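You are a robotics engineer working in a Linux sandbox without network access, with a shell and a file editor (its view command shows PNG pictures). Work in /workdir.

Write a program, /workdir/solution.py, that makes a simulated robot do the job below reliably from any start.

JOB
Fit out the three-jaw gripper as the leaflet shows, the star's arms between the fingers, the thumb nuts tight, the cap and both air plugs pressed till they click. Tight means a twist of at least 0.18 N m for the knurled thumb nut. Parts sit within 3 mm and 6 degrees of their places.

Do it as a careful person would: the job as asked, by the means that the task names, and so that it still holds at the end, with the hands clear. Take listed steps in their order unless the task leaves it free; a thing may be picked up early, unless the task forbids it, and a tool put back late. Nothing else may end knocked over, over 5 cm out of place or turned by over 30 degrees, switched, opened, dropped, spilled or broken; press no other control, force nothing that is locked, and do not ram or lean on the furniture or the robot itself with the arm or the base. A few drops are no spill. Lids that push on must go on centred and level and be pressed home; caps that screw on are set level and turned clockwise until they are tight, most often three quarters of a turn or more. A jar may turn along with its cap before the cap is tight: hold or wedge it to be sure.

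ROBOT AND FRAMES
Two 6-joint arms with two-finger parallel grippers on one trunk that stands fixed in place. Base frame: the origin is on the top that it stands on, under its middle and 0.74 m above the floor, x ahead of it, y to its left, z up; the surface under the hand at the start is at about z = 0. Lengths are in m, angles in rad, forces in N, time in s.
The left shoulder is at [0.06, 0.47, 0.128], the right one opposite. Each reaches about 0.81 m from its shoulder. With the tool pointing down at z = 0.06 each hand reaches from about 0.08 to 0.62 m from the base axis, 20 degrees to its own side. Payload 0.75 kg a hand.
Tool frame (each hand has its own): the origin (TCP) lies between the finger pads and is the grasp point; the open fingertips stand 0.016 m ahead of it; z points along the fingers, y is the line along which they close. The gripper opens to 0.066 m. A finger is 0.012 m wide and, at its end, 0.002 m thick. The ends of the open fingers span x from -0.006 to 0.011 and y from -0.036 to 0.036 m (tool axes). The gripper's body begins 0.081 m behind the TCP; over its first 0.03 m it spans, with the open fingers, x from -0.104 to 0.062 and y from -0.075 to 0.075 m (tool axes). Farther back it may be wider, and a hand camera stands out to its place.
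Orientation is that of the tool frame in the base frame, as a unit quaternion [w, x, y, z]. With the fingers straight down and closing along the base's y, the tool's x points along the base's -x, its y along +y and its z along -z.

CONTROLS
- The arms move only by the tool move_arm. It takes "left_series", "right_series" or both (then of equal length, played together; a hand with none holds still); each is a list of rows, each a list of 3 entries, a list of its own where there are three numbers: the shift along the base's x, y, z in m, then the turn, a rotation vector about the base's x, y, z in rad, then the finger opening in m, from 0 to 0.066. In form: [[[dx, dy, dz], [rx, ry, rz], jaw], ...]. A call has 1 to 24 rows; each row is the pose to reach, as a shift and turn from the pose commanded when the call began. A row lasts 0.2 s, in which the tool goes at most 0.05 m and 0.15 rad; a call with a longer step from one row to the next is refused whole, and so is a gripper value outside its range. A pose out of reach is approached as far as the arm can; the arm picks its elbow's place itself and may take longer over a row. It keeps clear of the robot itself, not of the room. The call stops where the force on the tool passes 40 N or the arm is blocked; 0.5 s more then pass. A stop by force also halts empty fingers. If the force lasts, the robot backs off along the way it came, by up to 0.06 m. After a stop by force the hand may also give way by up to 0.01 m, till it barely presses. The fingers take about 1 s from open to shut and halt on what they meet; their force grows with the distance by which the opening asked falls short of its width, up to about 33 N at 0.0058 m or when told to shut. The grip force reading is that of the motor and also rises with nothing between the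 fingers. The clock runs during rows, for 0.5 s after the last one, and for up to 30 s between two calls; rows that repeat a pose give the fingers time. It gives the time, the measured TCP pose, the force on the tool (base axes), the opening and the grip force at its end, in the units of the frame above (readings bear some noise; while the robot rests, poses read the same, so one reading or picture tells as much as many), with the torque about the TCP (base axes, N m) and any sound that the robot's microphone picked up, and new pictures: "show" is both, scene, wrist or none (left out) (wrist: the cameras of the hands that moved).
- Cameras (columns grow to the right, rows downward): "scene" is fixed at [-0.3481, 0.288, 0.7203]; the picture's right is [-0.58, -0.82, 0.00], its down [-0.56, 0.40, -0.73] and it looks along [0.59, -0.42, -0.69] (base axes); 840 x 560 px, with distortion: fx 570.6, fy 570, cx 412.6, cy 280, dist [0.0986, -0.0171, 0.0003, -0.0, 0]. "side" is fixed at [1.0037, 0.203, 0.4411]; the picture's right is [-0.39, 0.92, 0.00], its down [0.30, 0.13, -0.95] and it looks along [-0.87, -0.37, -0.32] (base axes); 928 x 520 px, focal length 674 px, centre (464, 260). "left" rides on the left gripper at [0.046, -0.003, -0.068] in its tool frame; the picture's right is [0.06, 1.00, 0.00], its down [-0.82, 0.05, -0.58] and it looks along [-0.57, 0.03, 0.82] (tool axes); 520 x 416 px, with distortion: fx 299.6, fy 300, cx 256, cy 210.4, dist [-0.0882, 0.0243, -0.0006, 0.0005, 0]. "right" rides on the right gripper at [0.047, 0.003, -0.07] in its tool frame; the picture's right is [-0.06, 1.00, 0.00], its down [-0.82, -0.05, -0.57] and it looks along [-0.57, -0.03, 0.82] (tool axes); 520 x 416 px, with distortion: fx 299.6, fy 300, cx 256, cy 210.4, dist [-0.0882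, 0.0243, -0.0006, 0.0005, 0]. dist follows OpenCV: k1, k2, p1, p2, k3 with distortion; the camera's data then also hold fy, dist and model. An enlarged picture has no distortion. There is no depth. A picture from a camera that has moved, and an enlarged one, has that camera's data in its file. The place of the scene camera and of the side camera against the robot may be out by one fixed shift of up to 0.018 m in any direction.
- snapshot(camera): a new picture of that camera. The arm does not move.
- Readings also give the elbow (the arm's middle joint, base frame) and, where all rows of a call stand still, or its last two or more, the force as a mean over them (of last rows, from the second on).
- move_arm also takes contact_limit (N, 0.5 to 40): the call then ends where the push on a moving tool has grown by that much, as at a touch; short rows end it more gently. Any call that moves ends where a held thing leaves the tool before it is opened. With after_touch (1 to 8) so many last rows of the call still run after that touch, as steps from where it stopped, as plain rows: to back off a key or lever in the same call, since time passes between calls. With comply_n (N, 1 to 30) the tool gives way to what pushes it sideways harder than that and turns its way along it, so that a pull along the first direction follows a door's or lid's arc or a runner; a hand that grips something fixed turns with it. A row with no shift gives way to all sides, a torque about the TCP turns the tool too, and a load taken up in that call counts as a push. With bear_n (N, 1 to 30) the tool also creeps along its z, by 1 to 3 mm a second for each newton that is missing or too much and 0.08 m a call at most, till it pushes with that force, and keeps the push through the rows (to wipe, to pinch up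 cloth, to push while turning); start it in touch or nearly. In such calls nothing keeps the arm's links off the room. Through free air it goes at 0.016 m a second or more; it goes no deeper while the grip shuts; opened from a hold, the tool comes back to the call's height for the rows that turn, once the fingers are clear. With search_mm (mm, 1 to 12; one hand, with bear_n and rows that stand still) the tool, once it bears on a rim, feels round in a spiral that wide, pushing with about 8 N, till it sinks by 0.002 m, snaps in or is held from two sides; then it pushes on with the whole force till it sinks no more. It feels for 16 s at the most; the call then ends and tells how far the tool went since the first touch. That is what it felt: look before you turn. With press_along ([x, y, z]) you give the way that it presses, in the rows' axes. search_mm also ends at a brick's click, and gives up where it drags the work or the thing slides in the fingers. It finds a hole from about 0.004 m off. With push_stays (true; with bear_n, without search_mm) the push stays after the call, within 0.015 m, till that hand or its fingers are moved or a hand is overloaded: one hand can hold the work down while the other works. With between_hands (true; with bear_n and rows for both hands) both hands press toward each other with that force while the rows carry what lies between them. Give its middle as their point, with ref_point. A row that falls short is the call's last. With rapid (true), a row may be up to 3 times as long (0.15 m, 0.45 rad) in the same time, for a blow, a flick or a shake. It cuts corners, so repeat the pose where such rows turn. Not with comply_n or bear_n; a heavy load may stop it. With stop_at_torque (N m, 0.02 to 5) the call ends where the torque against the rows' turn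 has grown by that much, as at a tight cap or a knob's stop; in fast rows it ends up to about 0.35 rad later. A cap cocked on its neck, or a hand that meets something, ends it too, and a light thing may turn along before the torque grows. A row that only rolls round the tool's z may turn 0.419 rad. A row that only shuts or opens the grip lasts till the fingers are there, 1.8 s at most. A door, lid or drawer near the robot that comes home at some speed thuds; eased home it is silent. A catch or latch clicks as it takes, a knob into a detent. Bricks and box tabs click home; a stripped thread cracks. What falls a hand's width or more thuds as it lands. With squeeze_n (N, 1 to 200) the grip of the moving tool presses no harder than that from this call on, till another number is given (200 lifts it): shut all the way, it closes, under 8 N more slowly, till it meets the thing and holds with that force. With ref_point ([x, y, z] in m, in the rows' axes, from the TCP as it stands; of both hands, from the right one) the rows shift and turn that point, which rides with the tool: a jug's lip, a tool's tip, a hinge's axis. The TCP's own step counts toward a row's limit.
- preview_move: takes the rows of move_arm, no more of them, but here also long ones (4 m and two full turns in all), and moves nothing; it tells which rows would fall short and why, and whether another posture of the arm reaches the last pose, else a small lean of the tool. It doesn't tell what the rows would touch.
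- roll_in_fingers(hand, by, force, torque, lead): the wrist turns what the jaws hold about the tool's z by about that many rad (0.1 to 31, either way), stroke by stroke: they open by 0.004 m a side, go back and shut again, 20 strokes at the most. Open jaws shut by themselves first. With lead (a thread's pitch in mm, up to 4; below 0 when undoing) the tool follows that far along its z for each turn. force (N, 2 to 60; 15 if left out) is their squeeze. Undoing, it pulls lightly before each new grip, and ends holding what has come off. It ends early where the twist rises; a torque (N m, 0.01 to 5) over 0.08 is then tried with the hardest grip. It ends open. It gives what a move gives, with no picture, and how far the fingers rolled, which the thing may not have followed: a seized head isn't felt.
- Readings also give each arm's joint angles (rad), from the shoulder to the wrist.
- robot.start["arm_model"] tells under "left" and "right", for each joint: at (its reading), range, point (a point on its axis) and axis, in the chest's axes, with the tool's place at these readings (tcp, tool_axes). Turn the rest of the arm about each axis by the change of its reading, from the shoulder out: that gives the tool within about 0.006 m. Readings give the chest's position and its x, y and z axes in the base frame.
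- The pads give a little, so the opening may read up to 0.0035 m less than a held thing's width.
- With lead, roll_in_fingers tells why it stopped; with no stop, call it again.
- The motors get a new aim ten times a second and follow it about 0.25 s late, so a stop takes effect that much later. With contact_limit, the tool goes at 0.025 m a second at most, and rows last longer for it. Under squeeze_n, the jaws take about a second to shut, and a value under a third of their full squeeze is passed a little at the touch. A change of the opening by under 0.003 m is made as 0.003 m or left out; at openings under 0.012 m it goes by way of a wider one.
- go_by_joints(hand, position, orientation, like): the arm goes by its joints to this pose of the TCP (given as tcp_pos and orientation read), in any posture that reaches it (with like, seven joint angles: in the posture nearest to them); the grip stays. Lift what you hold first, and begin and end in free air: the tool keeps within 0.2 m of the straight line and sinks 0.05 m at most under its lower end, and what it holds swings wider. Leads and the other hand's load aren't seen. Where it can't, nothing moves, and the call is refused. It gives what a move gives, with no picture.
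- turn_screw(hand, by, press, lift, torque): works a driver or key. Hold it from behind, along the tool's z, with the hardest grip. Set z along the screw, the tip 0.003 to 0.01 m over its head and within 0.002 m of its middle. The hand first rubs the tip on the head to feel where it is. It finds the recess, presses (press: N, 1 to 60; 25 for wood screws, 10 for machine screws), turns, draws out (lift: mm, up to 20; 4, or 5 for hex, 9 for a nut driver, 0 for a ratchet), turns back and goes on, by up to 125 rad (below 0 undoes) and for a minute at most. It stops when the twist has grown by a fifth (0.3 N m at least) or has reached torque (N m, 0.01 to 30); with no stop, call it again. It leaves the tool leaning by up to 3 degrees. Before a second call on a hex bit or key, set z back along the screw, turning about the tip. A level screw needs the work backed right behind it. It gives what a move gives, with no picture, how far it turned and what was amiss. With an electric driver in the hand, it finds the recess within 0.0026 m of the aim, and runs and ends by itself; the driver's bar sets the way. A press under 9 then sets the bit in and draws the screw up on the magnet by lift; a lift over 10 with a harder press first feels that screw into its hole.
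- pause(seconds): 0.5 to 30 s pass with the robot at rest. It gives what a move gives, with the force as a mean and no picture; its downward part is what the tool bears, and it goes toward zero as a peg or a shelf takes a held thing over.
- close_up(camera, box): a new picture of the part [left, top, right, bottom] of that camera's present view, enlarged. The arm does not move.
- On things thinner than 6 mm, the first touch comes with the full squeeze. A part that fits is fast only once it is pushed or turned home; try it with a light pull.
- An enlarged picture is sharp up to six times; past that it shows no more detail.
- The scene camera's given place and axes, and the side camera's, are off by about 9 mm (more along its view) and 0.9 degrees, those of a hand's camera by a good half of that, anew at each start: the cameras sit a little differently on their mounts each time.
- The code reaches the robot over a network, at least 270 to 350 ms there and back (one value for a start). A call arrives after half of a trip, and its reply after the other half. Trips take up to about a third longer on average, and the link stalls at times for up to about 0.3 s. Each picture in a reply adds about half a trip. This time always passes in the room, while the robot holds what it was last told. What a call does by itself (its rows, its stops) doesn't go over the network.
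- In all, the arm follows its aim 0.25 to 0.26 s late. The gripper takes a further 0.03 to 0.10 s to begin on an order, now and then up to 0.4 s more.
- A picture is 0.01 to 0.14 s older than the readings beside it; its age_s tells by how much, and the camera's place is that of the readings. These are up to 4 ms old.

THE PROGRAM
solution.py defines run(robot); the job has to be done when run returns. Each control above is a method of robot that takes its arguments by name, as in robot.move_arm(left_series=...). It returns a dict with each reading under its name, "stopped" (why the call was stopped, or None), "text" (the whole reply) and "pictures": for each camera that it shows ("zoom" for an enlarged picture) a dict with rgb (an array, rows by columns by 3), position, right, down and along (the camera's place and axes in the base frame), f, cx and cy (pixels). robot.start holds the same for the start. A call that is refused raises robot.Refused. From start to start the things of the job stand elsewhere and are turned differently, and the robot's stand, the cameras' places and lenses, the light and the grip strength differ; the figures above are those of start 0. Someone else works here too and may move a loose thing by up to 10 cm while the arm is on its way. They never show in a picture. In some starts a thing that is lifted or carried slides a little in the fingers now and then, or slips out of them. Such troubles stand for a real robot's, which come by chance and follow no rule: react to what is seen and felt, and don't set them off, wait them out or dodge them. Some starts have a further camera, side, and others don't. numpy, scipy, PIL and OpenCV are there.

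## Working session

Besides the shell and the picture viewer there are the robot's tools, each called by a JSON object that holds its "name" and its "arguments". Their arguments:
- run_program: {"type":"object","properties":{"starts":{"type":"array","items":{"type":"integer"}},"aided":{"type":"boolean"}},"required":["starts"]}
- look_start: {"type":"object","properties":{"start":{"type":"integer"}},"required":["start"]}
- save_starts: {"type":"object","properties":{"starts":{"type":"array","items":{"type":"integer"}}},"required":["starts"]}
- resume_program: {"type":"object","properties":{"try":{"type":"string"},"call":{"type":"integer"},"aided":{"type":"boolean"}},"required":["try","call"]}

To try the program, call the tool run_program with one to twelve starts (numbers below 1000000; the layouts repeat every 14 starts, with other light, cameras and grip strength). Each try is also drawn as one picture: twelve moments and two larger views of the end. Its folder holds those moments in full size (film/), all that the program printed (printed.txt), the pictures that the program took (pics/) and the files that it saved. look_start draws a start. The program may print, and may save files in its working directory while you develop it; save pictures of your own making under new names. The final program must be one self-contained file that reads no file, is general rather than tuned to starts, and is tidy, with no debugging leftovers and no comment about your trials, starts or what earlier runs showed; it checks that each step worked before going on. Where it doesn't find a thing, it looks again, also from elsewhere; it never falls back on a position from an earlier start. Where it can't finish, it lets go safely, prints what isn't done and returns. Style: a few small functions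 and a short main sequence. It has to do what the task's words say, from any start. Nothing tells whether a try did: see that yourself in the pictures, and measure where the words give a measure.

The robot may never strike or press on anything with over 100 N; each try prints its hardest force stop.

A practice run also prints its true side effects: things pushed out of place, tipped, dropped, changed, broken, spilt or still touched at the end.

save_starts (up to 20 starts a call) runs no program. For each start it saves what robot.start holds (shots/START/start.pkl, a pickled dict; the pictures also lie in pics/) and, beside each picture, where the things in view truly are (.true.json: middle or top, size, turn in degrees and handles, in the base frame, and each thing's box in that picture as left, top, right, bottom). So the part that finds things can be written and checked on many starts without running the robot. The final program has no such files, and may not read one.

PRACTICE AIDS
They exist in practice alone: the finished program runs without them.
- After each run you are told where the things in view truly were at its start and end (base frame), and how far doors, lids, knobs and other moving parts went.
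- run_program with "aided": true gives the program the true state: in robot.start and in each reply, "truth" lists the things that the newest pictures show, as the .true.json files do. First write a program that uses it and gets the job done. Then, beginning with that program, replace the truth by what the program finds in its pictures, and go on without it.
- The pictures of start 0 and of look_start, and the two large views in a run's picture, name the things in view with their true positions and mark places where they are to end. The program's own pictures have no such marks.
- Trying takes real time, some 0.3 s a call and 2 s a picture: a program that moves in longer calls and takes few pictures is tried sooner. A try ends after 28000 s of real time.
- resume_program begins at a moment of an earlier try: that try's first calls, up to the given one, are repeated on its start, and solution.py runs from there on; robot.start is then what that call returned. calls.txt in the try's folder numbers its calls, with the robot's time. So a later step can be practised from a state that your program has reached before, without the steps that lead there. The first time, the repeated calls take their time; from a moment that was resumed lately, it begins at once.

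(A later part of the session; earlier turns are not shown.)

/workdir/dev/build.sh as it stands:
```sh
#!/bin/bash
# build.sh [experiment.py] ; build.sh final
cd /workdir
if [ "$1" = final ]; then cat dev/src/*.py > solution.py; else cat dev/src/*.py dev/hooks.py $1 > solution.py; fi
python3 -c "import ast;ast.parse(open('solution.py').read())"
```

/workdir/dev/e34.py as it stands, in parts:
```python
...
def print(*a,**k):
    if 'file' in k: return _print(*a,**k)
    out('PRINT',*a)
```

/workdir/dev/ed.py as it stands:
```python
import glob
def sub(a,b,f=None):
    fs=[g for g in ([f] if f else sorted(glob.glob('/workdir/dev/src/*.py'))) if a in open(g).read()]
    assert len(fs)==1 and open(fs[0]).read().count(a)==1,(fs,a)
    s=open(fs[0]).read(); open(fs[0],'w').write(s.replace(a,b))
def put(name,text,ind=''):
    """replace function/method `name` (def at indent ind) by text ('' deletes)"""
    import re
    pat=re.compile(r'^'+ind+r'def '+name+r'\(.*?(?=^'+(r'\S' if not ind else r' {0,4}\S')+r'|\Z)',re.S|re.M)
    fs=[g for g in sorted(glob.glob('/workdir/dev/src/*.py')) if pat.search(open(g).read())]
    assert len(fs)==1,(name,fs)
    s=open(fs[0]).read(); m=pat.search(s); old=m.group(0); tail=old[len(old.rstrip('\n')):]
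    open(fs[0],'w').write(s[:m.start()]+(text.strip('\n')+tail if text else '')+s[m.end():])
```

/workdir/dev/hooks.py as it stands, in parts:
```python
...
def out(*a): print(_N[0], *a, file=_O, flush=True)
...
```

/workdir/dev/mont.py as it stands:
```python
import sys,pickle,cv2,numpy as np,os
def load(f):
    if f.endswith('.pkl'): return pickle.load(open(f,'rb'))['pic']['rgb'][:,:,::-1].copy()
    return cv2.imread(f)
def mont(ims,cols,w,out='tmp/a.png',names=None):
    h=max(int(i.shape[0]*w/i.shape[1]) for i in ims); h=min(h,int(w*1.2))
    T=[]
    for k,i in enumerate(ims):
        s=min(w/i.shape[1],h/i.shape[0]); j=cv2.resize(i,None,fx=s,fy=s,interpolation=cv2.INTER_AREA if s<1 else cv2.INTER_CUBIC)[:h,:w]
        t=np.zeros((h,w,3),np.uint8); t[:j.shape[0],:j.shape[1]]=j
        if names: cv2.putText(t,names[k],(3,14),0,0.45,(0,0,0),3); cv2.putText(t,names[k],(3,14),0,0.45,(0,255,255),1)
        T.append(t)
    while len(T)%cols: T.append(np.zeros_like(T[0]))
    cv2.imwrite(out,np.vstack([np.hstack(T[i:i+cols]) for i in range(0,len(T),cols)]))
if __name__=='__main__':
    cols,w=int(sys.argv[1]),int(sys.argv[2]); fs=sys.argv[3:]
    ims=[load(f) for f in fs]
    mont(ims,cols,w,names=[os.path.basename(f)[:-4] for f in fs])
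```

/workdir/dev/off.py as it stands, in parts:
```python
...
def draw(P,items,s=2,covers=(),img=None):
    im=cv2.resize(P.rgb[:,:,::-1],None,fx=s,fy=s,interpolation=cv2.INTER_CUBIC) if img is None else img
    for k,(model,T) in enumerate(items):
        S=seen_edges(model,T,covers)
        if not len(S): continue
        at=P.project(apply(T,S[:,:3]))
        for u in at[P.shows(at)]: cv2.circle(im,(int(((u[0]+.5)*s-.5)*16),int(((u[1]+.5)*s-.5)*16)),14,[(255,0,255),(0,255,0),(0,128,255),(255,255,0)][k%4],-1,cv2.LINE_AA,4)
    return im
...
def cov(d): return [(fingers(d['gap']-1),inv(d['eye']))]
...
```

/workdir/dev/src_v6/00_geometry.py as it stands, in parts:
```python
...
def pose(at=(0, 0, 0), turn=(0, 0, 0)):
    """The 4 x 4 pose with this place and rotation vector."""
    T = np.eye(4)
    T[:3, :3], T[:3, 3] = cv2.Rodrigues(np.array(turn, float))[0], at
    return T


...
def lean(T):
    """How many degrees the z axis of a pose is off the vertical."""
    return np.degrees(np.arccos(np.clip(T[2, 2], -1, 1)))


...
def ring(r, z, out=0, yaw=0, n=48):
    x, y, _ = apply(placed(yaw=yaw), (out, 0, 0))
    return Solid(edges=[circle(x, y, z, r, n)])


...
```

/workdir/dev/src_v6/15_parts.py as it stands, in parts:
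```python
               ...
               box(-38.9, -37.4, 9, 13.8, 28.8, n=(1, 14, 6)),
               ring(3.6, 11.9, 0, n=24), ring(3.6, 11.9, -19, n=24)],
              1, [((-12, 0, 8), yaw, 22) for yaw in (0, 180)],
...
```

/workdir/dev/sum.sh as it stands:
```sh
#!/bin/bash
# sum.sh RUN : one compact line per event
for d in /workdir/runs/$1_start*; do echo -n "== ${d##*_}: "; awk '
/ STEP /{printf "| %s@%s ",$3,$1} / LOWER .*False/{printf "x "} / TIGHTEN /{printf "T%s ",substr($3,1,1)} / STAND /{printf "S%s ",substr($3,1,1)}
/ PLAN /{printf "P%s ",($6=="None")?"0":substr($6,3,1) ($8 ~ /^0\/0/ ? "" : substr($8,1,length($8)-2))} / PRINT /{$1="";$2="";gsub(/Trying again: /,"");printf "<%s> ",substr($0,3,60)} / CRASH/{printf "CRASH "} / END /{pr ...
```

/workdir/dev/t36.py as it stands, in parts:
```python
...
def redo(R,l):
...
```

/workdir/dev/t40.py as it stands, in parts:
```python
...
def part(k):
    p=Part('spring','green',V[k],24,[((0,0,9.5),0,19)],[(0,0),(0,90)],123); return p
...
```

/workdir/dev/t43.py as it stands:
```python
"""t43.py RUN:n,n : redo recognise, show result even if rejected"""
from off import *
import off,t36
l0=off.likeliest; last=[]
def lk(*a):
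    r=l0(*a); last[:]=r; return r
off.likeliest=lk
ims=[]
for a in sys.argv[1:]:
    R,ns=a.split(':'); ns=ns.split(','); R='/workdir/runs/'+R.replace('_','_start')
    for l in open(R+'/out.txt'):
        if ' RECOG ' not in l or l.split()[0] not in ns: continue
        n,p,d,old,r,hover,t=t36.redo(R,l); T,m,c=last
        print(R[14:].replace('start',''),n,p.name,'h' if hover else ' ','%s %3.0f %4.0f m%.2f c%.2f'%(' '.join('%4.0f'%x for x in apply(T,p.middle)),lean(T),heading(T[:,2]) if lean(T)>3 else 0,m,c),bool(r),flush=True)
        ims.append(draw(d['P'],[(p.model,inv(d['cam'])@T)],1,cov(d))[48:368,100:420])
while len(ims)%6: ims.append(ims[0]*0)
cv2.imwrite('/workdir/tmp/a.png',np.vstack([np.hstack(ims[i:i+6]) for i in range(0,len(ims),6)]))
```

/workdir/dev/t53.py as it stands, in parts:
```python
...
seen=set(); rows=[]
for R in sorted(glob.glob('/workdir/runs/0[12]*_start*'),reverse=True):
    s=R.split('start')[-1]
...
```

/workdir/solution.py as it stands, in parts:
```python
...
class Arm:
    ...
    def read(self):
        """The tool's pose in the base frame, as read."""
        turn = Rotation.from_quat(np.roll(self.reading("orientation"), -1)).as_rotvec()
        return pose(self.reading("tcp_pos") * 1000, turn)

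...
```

View /workdir/tmp/a.png

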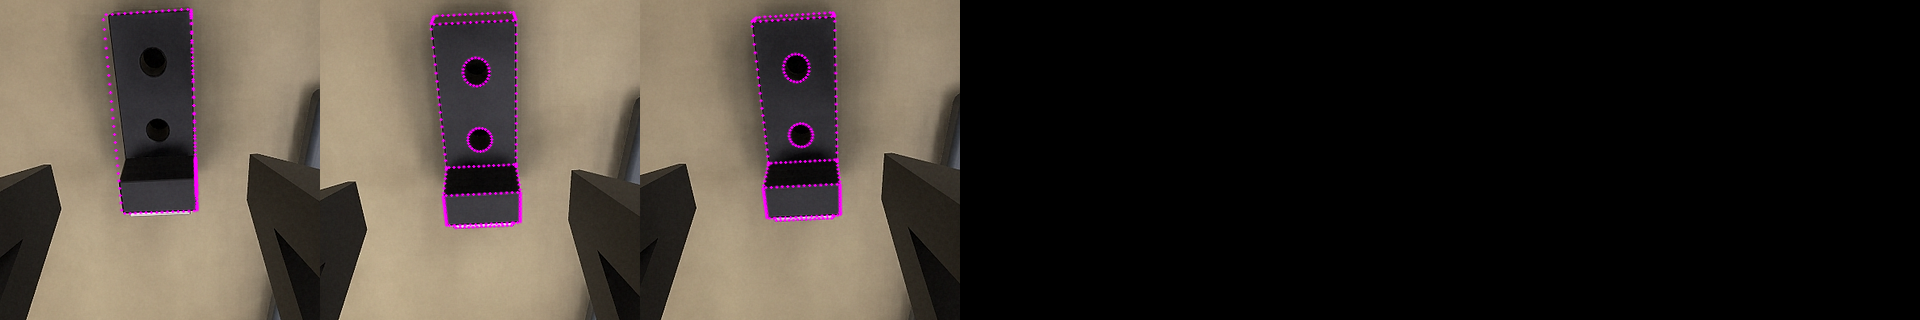

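```bash
cd /workdir/dev; cat t36.py; cat > p_tmp.py <<'EOF'
from ed import *
sub('''ring(3.6, 11.9, 0, n=24), ring(3.6, 11.9, -19, n=24)],''','''*[ring(3.6, z, out, n=24) for z in (0, 11.9) for out in (0, -19)]],''')
EOF
python3 p_tmp.py; python3 t43.py 022_45:258,262,266; grep -h "RECOG finger" ../runs/0[12]*_start*/out.txt | awk '{for(i=1;i<=NF;i++) if($i=="lean") print $(i+1)}' | sort -n | uniq -c
```

```text
"""re-run recognise on logged pictures, compare with the logged result"""
from off import *
import re
class A:
    def __init__(s,d): s.d=d; s.camera=d['cam']; s.table=d['table']; s.gap=d['gap']; s.eye=d['eye']; s.tool=d['tool']
    def look(s,*a): return s.d['P']
    covers=Arm.covers
class B:
    def __init__(s,d): s.arm=A(d); s.base=d['bench']['base']; s.fitted=[Thing(PARTS[n],T) for n,T in d['bench']['fitted']]
    fixtures=Bench.fixtures
def redo(R,l):
    n=int(l.split()[0]); part=PARTS[l.split()[2]]; d=loadp(f'{R}/p{n:04d}.pkl')
    v=[np.array(x.replace(',',' ').split(),float) for x in re.findall(r'\[([^]]*)\]',l)]
    old=None if 'None' in l else (v[1],float(re.search(r'lean (\d+)',l)[1]))
    hover=d['gap']<62; exp=None; floor=6
    if hover:
        c=[T for nm,T in loadp(sorted(f for f in glob.glob(R+'/p*.pkl') if int(f[-8:-4])<n)[-1])['bench']['loose'] if nm==part.name and norm(apply(T,part.middle)-v[0])<2]
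        if c: exp=c[0]
        else:
            g=[f for f in fits(R) if f[0]==n][-1][2]; exp=d['cam']@g
        floor=part.lowest(exp)
    t=time.time(); r=recognise(B(d),part,v[0],floor,exp)
    return n,part,d,old,r,hover,time.time()-t
if __name__=='__main__':
  ims=[]
  for R in sys.argv[1:]:
    R='/workdir/runs/'+R.replace('_','_start'); o=[]; ts=[]; seen=[]
    for l in open(R+'/out.txt'):
        if ' RECOG ' not in l: continue
        key=(l.split()[2],np.array(re.search(r'\[([^]]*)\]',l)[1].split(),float),'None' in l,'array' in l)
        if any(k[0]==key[0] and k[2:]==key[2:] and norm(k[1]-key[1])<3 for k in seen): continue
        seen.append(key)
        n,part,d,old,r,hover,t=redo(R,l); ts.append(t)
        same=(old is None and r is None) or (old is not None and r is not None and norm(r.pose[:3,3]-old[0])<(1.5 if hover else 5) and abs(lean(r.pose)-old[1])<5)
        if not same:
            o.append(f"{n}{'h' if hover else ''} {part.name} {old and (old[0].round(),old[1])} > {r and (r.pose[:3,3].round(),round(lean(r.pose)))}".replace('array',''))
            im=draw(d['P'],[(part.model,inv(d['cam'])@r.pose)] if r else [],1,cov(d)); cv2.putText(im,R[-2:]+' %d '%n+part.name,(5,30),0,1,(0,0,255),2); ims.append(cv2.resize(im,None,fx=.6,fy=.6,interpolation=cv2.INTER_AREA))
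    print(R[14:],len(ts),'%.1fs'%np.mean(ts),'\n  '.join(['']+o),flush=True)
  while len(ims)%6: ims.append(ims[0]*0)
  if ims: cv2.imwrite('/workdir/tmp/r_%s.png'%sys.argv[1],np.vstack([np.hstack(ims[i:i+6]) for i in range(0,len(ims),6)]))
022_45 258 finger h  -69 -131   13   0    0 m0.61 c0.42 True
022_45 262 finger h  -69 -131   13   0    0 m0.79 c0.65 True
022_45 266 finger h  -69 -131   13   0    0 m0.74 c0.36 True
    370 0
      1 10
      1 12
      1 18
      1 81
      1 83
      1 86
      3 88
     17 90
      2 91
      5 93
      1 94
      1 95
      3 96
      2 99
      1 100
      1 111
      2 141
      1 142
      2 144
      3 146
      5 147
      2 149
      2 150
      3 151
      1 152
      5 153
      2 154
     19 155
      3 156
      2 157
      5 158
      1 159
      3 160
      1 161
      2 162
      1 163
      4 165
      3 167
      1 168
      1 175
```

```bash
cd /workdir/dev; cat > t54.py <<'EOF'
from off import *
import t36,re
ims=[];N=0
for R in sorted(glob.glob('/workdir/runs/0[12]*_start*')):
    if R[14:17]<'018': continue
    for l in open(R+'/out.txt'):
        if ' RECOG finger' not in l or ' lean 0 ' in l or 'None' in l: continue
        try: n,part,d,old,r,hover,t=t36.redo(R,l)
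        except Exception as e: print(R,e); continue
        N+=1
        if not r or abs(lean(r.pose)-old[1])>8 or norm(r.pose[:3,3]-old[0])>4:
            print(R[14:],n,old,r and (r.pose[:3,3],lean(r.pose)))
            im=draw(d['P'],[(part.model,inv(d['cam'])@r.pose)] if r else [],1,cov(d)); cv2.putText(im,R[-2:]+' %d '%n,(5,30),0,1,(0,0,255),2); ims.append(cv2.resize(im,None,fx=.6,fy=.6,interpolation=cv2.INTER_AREA))
print(N)
while len(ims)%6: ims.append(ims[0]*0)
if ims: cv2.imwrite('/workdir/tmp/a.png',np.vstack([np.hstack(ims[i:i+6]) for i in range(0,len(ims),6)]))
EOF
python3 t54.py
```

```text
022_start45 258 (array([ -92.9, -132.9,   21.9]), 165.0) (array([ -91.82, -132.65,    0.16]), np.float64(0.005365367995586322))
3
```

View /workdir/tmp/a.png

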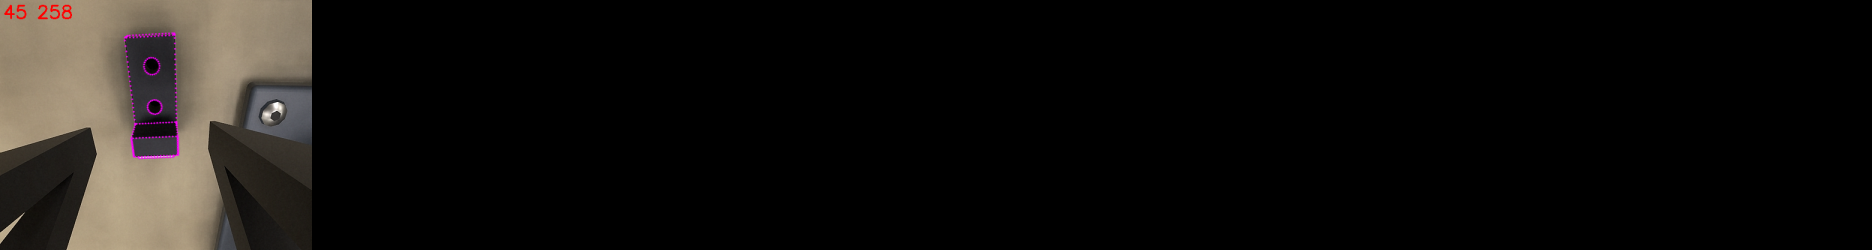

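```bash
cd /workdir/dev; sed -i "s/if R\[14:17\]<'018': continue/if R[14:17]>='018': continue/" t54.py; python3 t54.py 2>&1 | cut -c1-160 | tail -40
```

```text
014_start23 84 (array([ 98. , 244.7,  14.8]), 165.0) None
014_start23 89 (array([-94.1, 230.4,  21.5]), 158.0) None
014_start23 90 (array([ 48.3, 222.2,  19.6]), 155.0) None
014_start23 91 (array([ 97.4, 246.3,  22.7]), 161.0) None
014_start23 95 (array([-60.8,  -3.4,  43.5]), 90.0) None
014_start24 40 (array([-58.3, 170.8,  19.7]), 147.0) None
014_start24 42 (array([-112.3,   93.1,   44.9]), 83.0) None
014_start24 43 (array([ 54.8, 105.1,  20.2]), 153.0) None
014_start24 60 (array([-124.9,  119.8,   12.7]), 151.0) None
014_start24 61 (array([-67.3,  75.3,  22.4]), 155.0) None
014_start24 69 (array([-66.7, 256.8,  46.7]), 93.0) None
014_start24 70 (array([-29.3, 248.8,  30.1]), 96.0) None
014_start24 71 (array([ -9.5, 266.3,  46.1]), 96.0) None
014_start24 72 (array([-92.7,  36.8,  23.6]), 149.0) None
014_start24 80 (array([ 78.9, 265.9,  23.1]), 153.0) None
014_start24 83 (array([ 47.2, 266. ,  23.6]), 160.0) None
014_start24 84 (array([-49.3, 262.1,  44.3]), 88.0) None
014_start24 92 (array([-138.8,   40.5,   22.5]), 155.0) None
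014_start25 36 (array([-118.2,  142.9,   25.4]), 154.0) None
014_start25 37 (array([-122.4,   39. ,   57.9]), 90.0) None
014_start25 38 (array([ 99.4, 128.3,  21.4]), 162.0) None
014_start25 45 (array([-95. , -43.4,  21.2]), 146.0) None
014_start25 61 (array([-123.2,  206.9,   -0.8]), 10.0) None
014_start25 62 (array([-77.2, -59.3,  45. ]), 86.0) None
014_start25 82 (array([-10.7, 274.5,  44.6]), 91.0) None
014_start26 60 (array([ 19. , 151.4,  21. ]), 88.0) None
014_start26 68 (array([ 27.7, 225. ,  25.2]), 167.0) None
014_start26 75 (array([ 72.2, 224.4,  49.1]), 93.0) None
014_start26 81 (array([104.5, 271.2,  23. ]), 153.0) None
014_start27 37 (array([-91.6, -37.9,  22.2]), 154.0) None
014_start27 38 (array([-115.8,  105.5,   45.6]), 90.0) None
014_start27 45 (array([ 44.5, -91. ,  13.8]), 12.0) None
014_start27 61 (array([-113.9,  184.5,   23.3]), 141.0) None
014_start27 62 (array([-224.1,  233.7,   40.8]), 94.0) None
014_start27 63 (array([-230.7,  217.5,   18.6]), 159.0) None
014_start27 77 (array([ 59. , 123.4,  21.3]), 149.0) None
014_start27 78 (array([-84.1, -18.6,  46.2]), 90.0) None
014_start27 85 (array([-23.6, 295.9,  31.6]), 158.0) None
014_start27 86 (array([ 34.4, 289.4,  19.5]), 158.0) None
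113
```

View /workdir/tmp/a.png

```text
read_image /workdir/tmp/a.png failed: ret.returncode=1, ret.stderr=b'convert: the picture is 1872x4750 pixels; each side may be at most 4096\n'
```

```bash
cd /workdir/dev; sed -i "s/if R\[14:17\]>='018': continue/if R[14:17]>='018' or R[14:17]=='014': continue/; s/        N+=1/        N+=1; print('  ok?',R[14:],n,old[1],r and round(lean(r.pose)))/" t54.py; python3 t54.py 2>&1 | cut -c1-160 | tail -40
```

```text
0
```

```bash
cd /workdir; cat dev/e32.py; for r in 018 019 020 021; do echo "#### $r"; dev/sum.sh $r | cut -c1-420; done
```

```text
_drop=[False]; _rise0=Arm.rise
def _rise(self,h):
    if h==40 and self.held and _drop[0]:
        _drop[0]=False; _rise0(self,_HI); self.grip(self.gap+7); self.grip(0); out('PRINT DROP')
    else: _rise0(self,h)
Arm.rise=_rise; _HI=40
def screw(b,nut): pass
_seated0=seated
def seated(b,p,g,travel=0): return _seated0(b,p,raised(g,6),6) if p is NUT and g[2,3]<105 else _seated0(b,p,g,travel)
_do0=do_step
def do_step(b,p,g):
    _drop[0]=True
    try: _do0(b,p,g)
    except Failed as e:
        out('PRINT GAVEUP',e)
        with suppress(Failed): free_hand(b)
        b.fitted.append(Thing(p,pose((0,0,10))))
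def print(*a,**k):
    if 'file' in k: return _print(*a,**k)
    out('PRINT',*a)
#### 018
== start*: 
#### 019
== start28: END 98 101
#### 020
== start30: | finger@36 Pr10/10 Pl Sl TT Sl END 400 758
== start33: | finger@33 Pr10/10 <the right arm stopped in row 7 (right hand): the held thing > Pr10/10 Pl Sl TT Sl END 421 833
== start35: | finger@34 Pr Pl Sl TT Sl END 392 752
== start41: | finger@35 Pr10/10 Pl Sl TT Sl END 400 766
#### 021
== start28: | spring@35 Pr <DROP> <the spring slipped out.> Pr | star@156 Pr10/10 <DROP> <the star slipped out.> Pr <the right arm fell short.> Pr | cap@236 Pl <DROP> <the cap slipped out.> Pl | finger@310 Pr <the finger is no longer there.> Pr10/10 <DROP> <the finger slipped out.> Pr | finger@379 Pr <DROP> <the finger slipped out.> Pr | finger@446 Pr <DROP> <the finger slipped out.> Pr | nut@513 Pl10/10 <DROP> <the 
== start29: | spring@35 Pl <DROP> <the spring slipped out.> Pl27/30 Pl38/40 | star@157 Pr10/10 <DROP> <the star slipped out.> <the right arm fell short.> Pr10/10 <the star is no longer there.> Pr | cap@297 Pl10/10 <the fingers met something beside the cap.> Pl10/10 <DROP> <the cap slipped out.> Pl10/10 | finger@393 Pr <DROP> <the finger slipped out.> Pr10/10 | finger@448 Pr <DROP> <the finger slipped out.> Pr <the ri
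== start30: | spring@36 Pr16/10 <DROP> <the spring slipped out.> Pr | star@138 Pr <DROP> <the star slipped out.> Pr | cap@208 Pl <DROP> <the cap slipped out.> Pl | finger@266 Pr10/10 <DROP> <the finger slipped out.> Pr10/10 | finger@326 Pr <DROP> <the finger slipped out.> Pr | finger@385 Pr <DROP> <the finger slipped out.> Pr | nut@450 Pl <DROP> <the nut slipped out.> Pl | nut@501 Pl <DROP> <the nut slipped out.> Pl 
== start31: | spring@35 Pl <DROP> <the spring slipped out.> Pl | star@146 Pr10/10 <DROP> <the star slipped out.> Pr | cap@214 Pl <DROP> <the cap slipped out.> Pl | finger@278 Pr10/10 <DROP> <the finger slipped out.> Pr | finger@348 Pr <DROP> <the finger slipped out.> Pr | finger@412 Pr <DROP> <the finger slipped out.> P0 Pr40/50 Pr10/10 | nut@522 Pl <DROP> <the nut slipped out.> Pl | nut@571 Pl <DROP> <the nut slippe
== start32: | spring@33 Pl20/20 <DROP> <the spring slipped out.> Pl | star@137 Pr <DROP> <the star slipped out.> Pr | cap@209 Pl <DROP> <the cap slipped out.> Pl | finger@265 Pr10/10 <DROP> <the finger slipped out.> Pl | finger@336 Pr <DROP> <the finger slipped out.> Pr | finger@405 Pr <DROP> <the finger slipped out.> Pr x | nut@497 Pl <DROP> <the nut slipped out.> Pl | nut@547 Pl <DROP> <the nut slipped out.> Pl | n
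== start34: | spring@35 Pl <DROP> <the spring slipped out.> Pl | star@151 Pr10/10 <DROP> <the star slipped out.> Pr | cap@257 Pl <DROP> <the cap slipped out.> Pl | finger@322 Pr10/10 <DROP> <the finger slipped out.> Pr10/10 | finger@381 Pr <DROP> <the finger slipped out.> Pr | finger@441 Pr <DROP> <the finger slipped out.> Pr | nut@498 Pl <DROP> <the nut slipped out.> Pl | nut@548 Pl <DROP> <the nut slipped out.> Pl1
== start38: | spring@36 Pl10/10 <DROP> <the spring slipped out.> Pl10/10 <the spring is no longer there.> Pl10/10 | star@178 Pr <DROP> <the star slipped out.> Pr x | cap@322 Pl <DROP> <the cap slipped out.> Pl | finger@388 Pr <DROP> <the finger slipped out.> Pr x | finger@468 Pr30/30 <DROP> <the finger slipped out.> Pr | finger@533 Pr30/30 <DROP> <the finger slipped out.> Pr | nut@592 Pl <DROP> <the nut slipped out.>
== start39: | spring@36 Pl <DROP> <the spring slipped out.> Pl <the left arm cannot reach [ 0. -6. 180.].> Pr | star@172 Pr <DROP> <the star slipped out.> Pr | cap@230 Pl <DROP> <the cap slipped out.> Pl | finger@290 Pr10/10 <DROP> <the finger slipped out.> Pr10/10 | finger@347 Pr10/10 <DROP> <the finger slipped out.> Pr | finger@410 Pr <DROP> <the finger slipped out.> Pr | nut@483 Pl <DROP> <the nut slipped out.> Pl
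```

```bash
cd /workdir
dev/build.sh final; wc solution.py; awk 'length>110{print FNR": "length}' solution.py | wc -l; awk 'length>118{print FNR": "$0}' solution.py; python3 -m pyflakes solution.py 2>&1 | head; python3 -m pycodestyle --max-line-length=120 solution.py 2>&1 | head; grep -n -B3 -A2 "^# -----" solution.py | cat -A | cut -c1-60 | grep -c '^[0-9]*-\$'; python3 - <<'EOF'
import re
s=open('/workdir/solution.py').read()
for m in re.finditer(r'(\n*)(# -{10,} .*)(\n*)',s): print(len(m[1]),m[2][-25:],len(m[3]))
names=re.findall(r'^\s*(?:def|class) (\w+)',s,re.M)+re.findall(r'^([A-Z_]+)\b',s,re.M)
for n in names:
    if len(re.findall(r'\b'+n+r'\b',s))<2: print('unused',n)
EOF
```

```text
 1313  7936 59857 solution.py
8
106:         return self.edges + [line((*at, z0), (*at, z1), n) for at in zip(x + r * np.cos(sides), y + r * np.sin(sides))]
python3.13: No module named pyflakes
python3.13: No module named pycodestyle
30
3 -------- poses and shapes 2
3 --- the things of the job 2
3 ---------------- pictures 2
3 -------------------- arms 2
3 ------------- calibration 2
3 ------- finding the parts 2
3 ---------------- planning 2
3 ---------------- handling 2
3 --------------- fastening 2
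3 ----------------- the job 2
unused run
```

```bash
cd /workdir; awk 'length>110{print FNR": "$0}' solution.py; dev/build.sh
```

```text
106:         return self.edges + [line((*at, z0), (*at, z1), n) for at in zip(x + r * np.cos(sides), y + r * np.sin(sides))]
234:         self.leanings = [(0, pitch) for pitch in (35, 55, 110, 130, 150) if turns > 3 and pitch < rests[-1][1]]
269: for kind, length in ((CAP, 14), (NUT, 30), (PLUG, 34)):                 # end to end, for one that is hemmed in
338:         """The mask of each of COLOURS, and of all that is neither table nor blue, given the table's colour."""
566:                   orientation=self.reading("orientation").tolist(), like=self.reading("joint angles").tolist())
606:         halfway = self.base @ self.forward(np.mean([self.joints if end is None else end for end in ends], 0))[0]
624:         short = aims and re.search(r"short: rows? (\d+)", self.call("preview_move", **self.series(aims))["text"])
984:     bare = 4 * cv2.distanceTransform(np.pad(bench.ground == 0, 1).astype(np.uint8), cv2.DIST_L2, 3)[1:-1, 1:-1]
```

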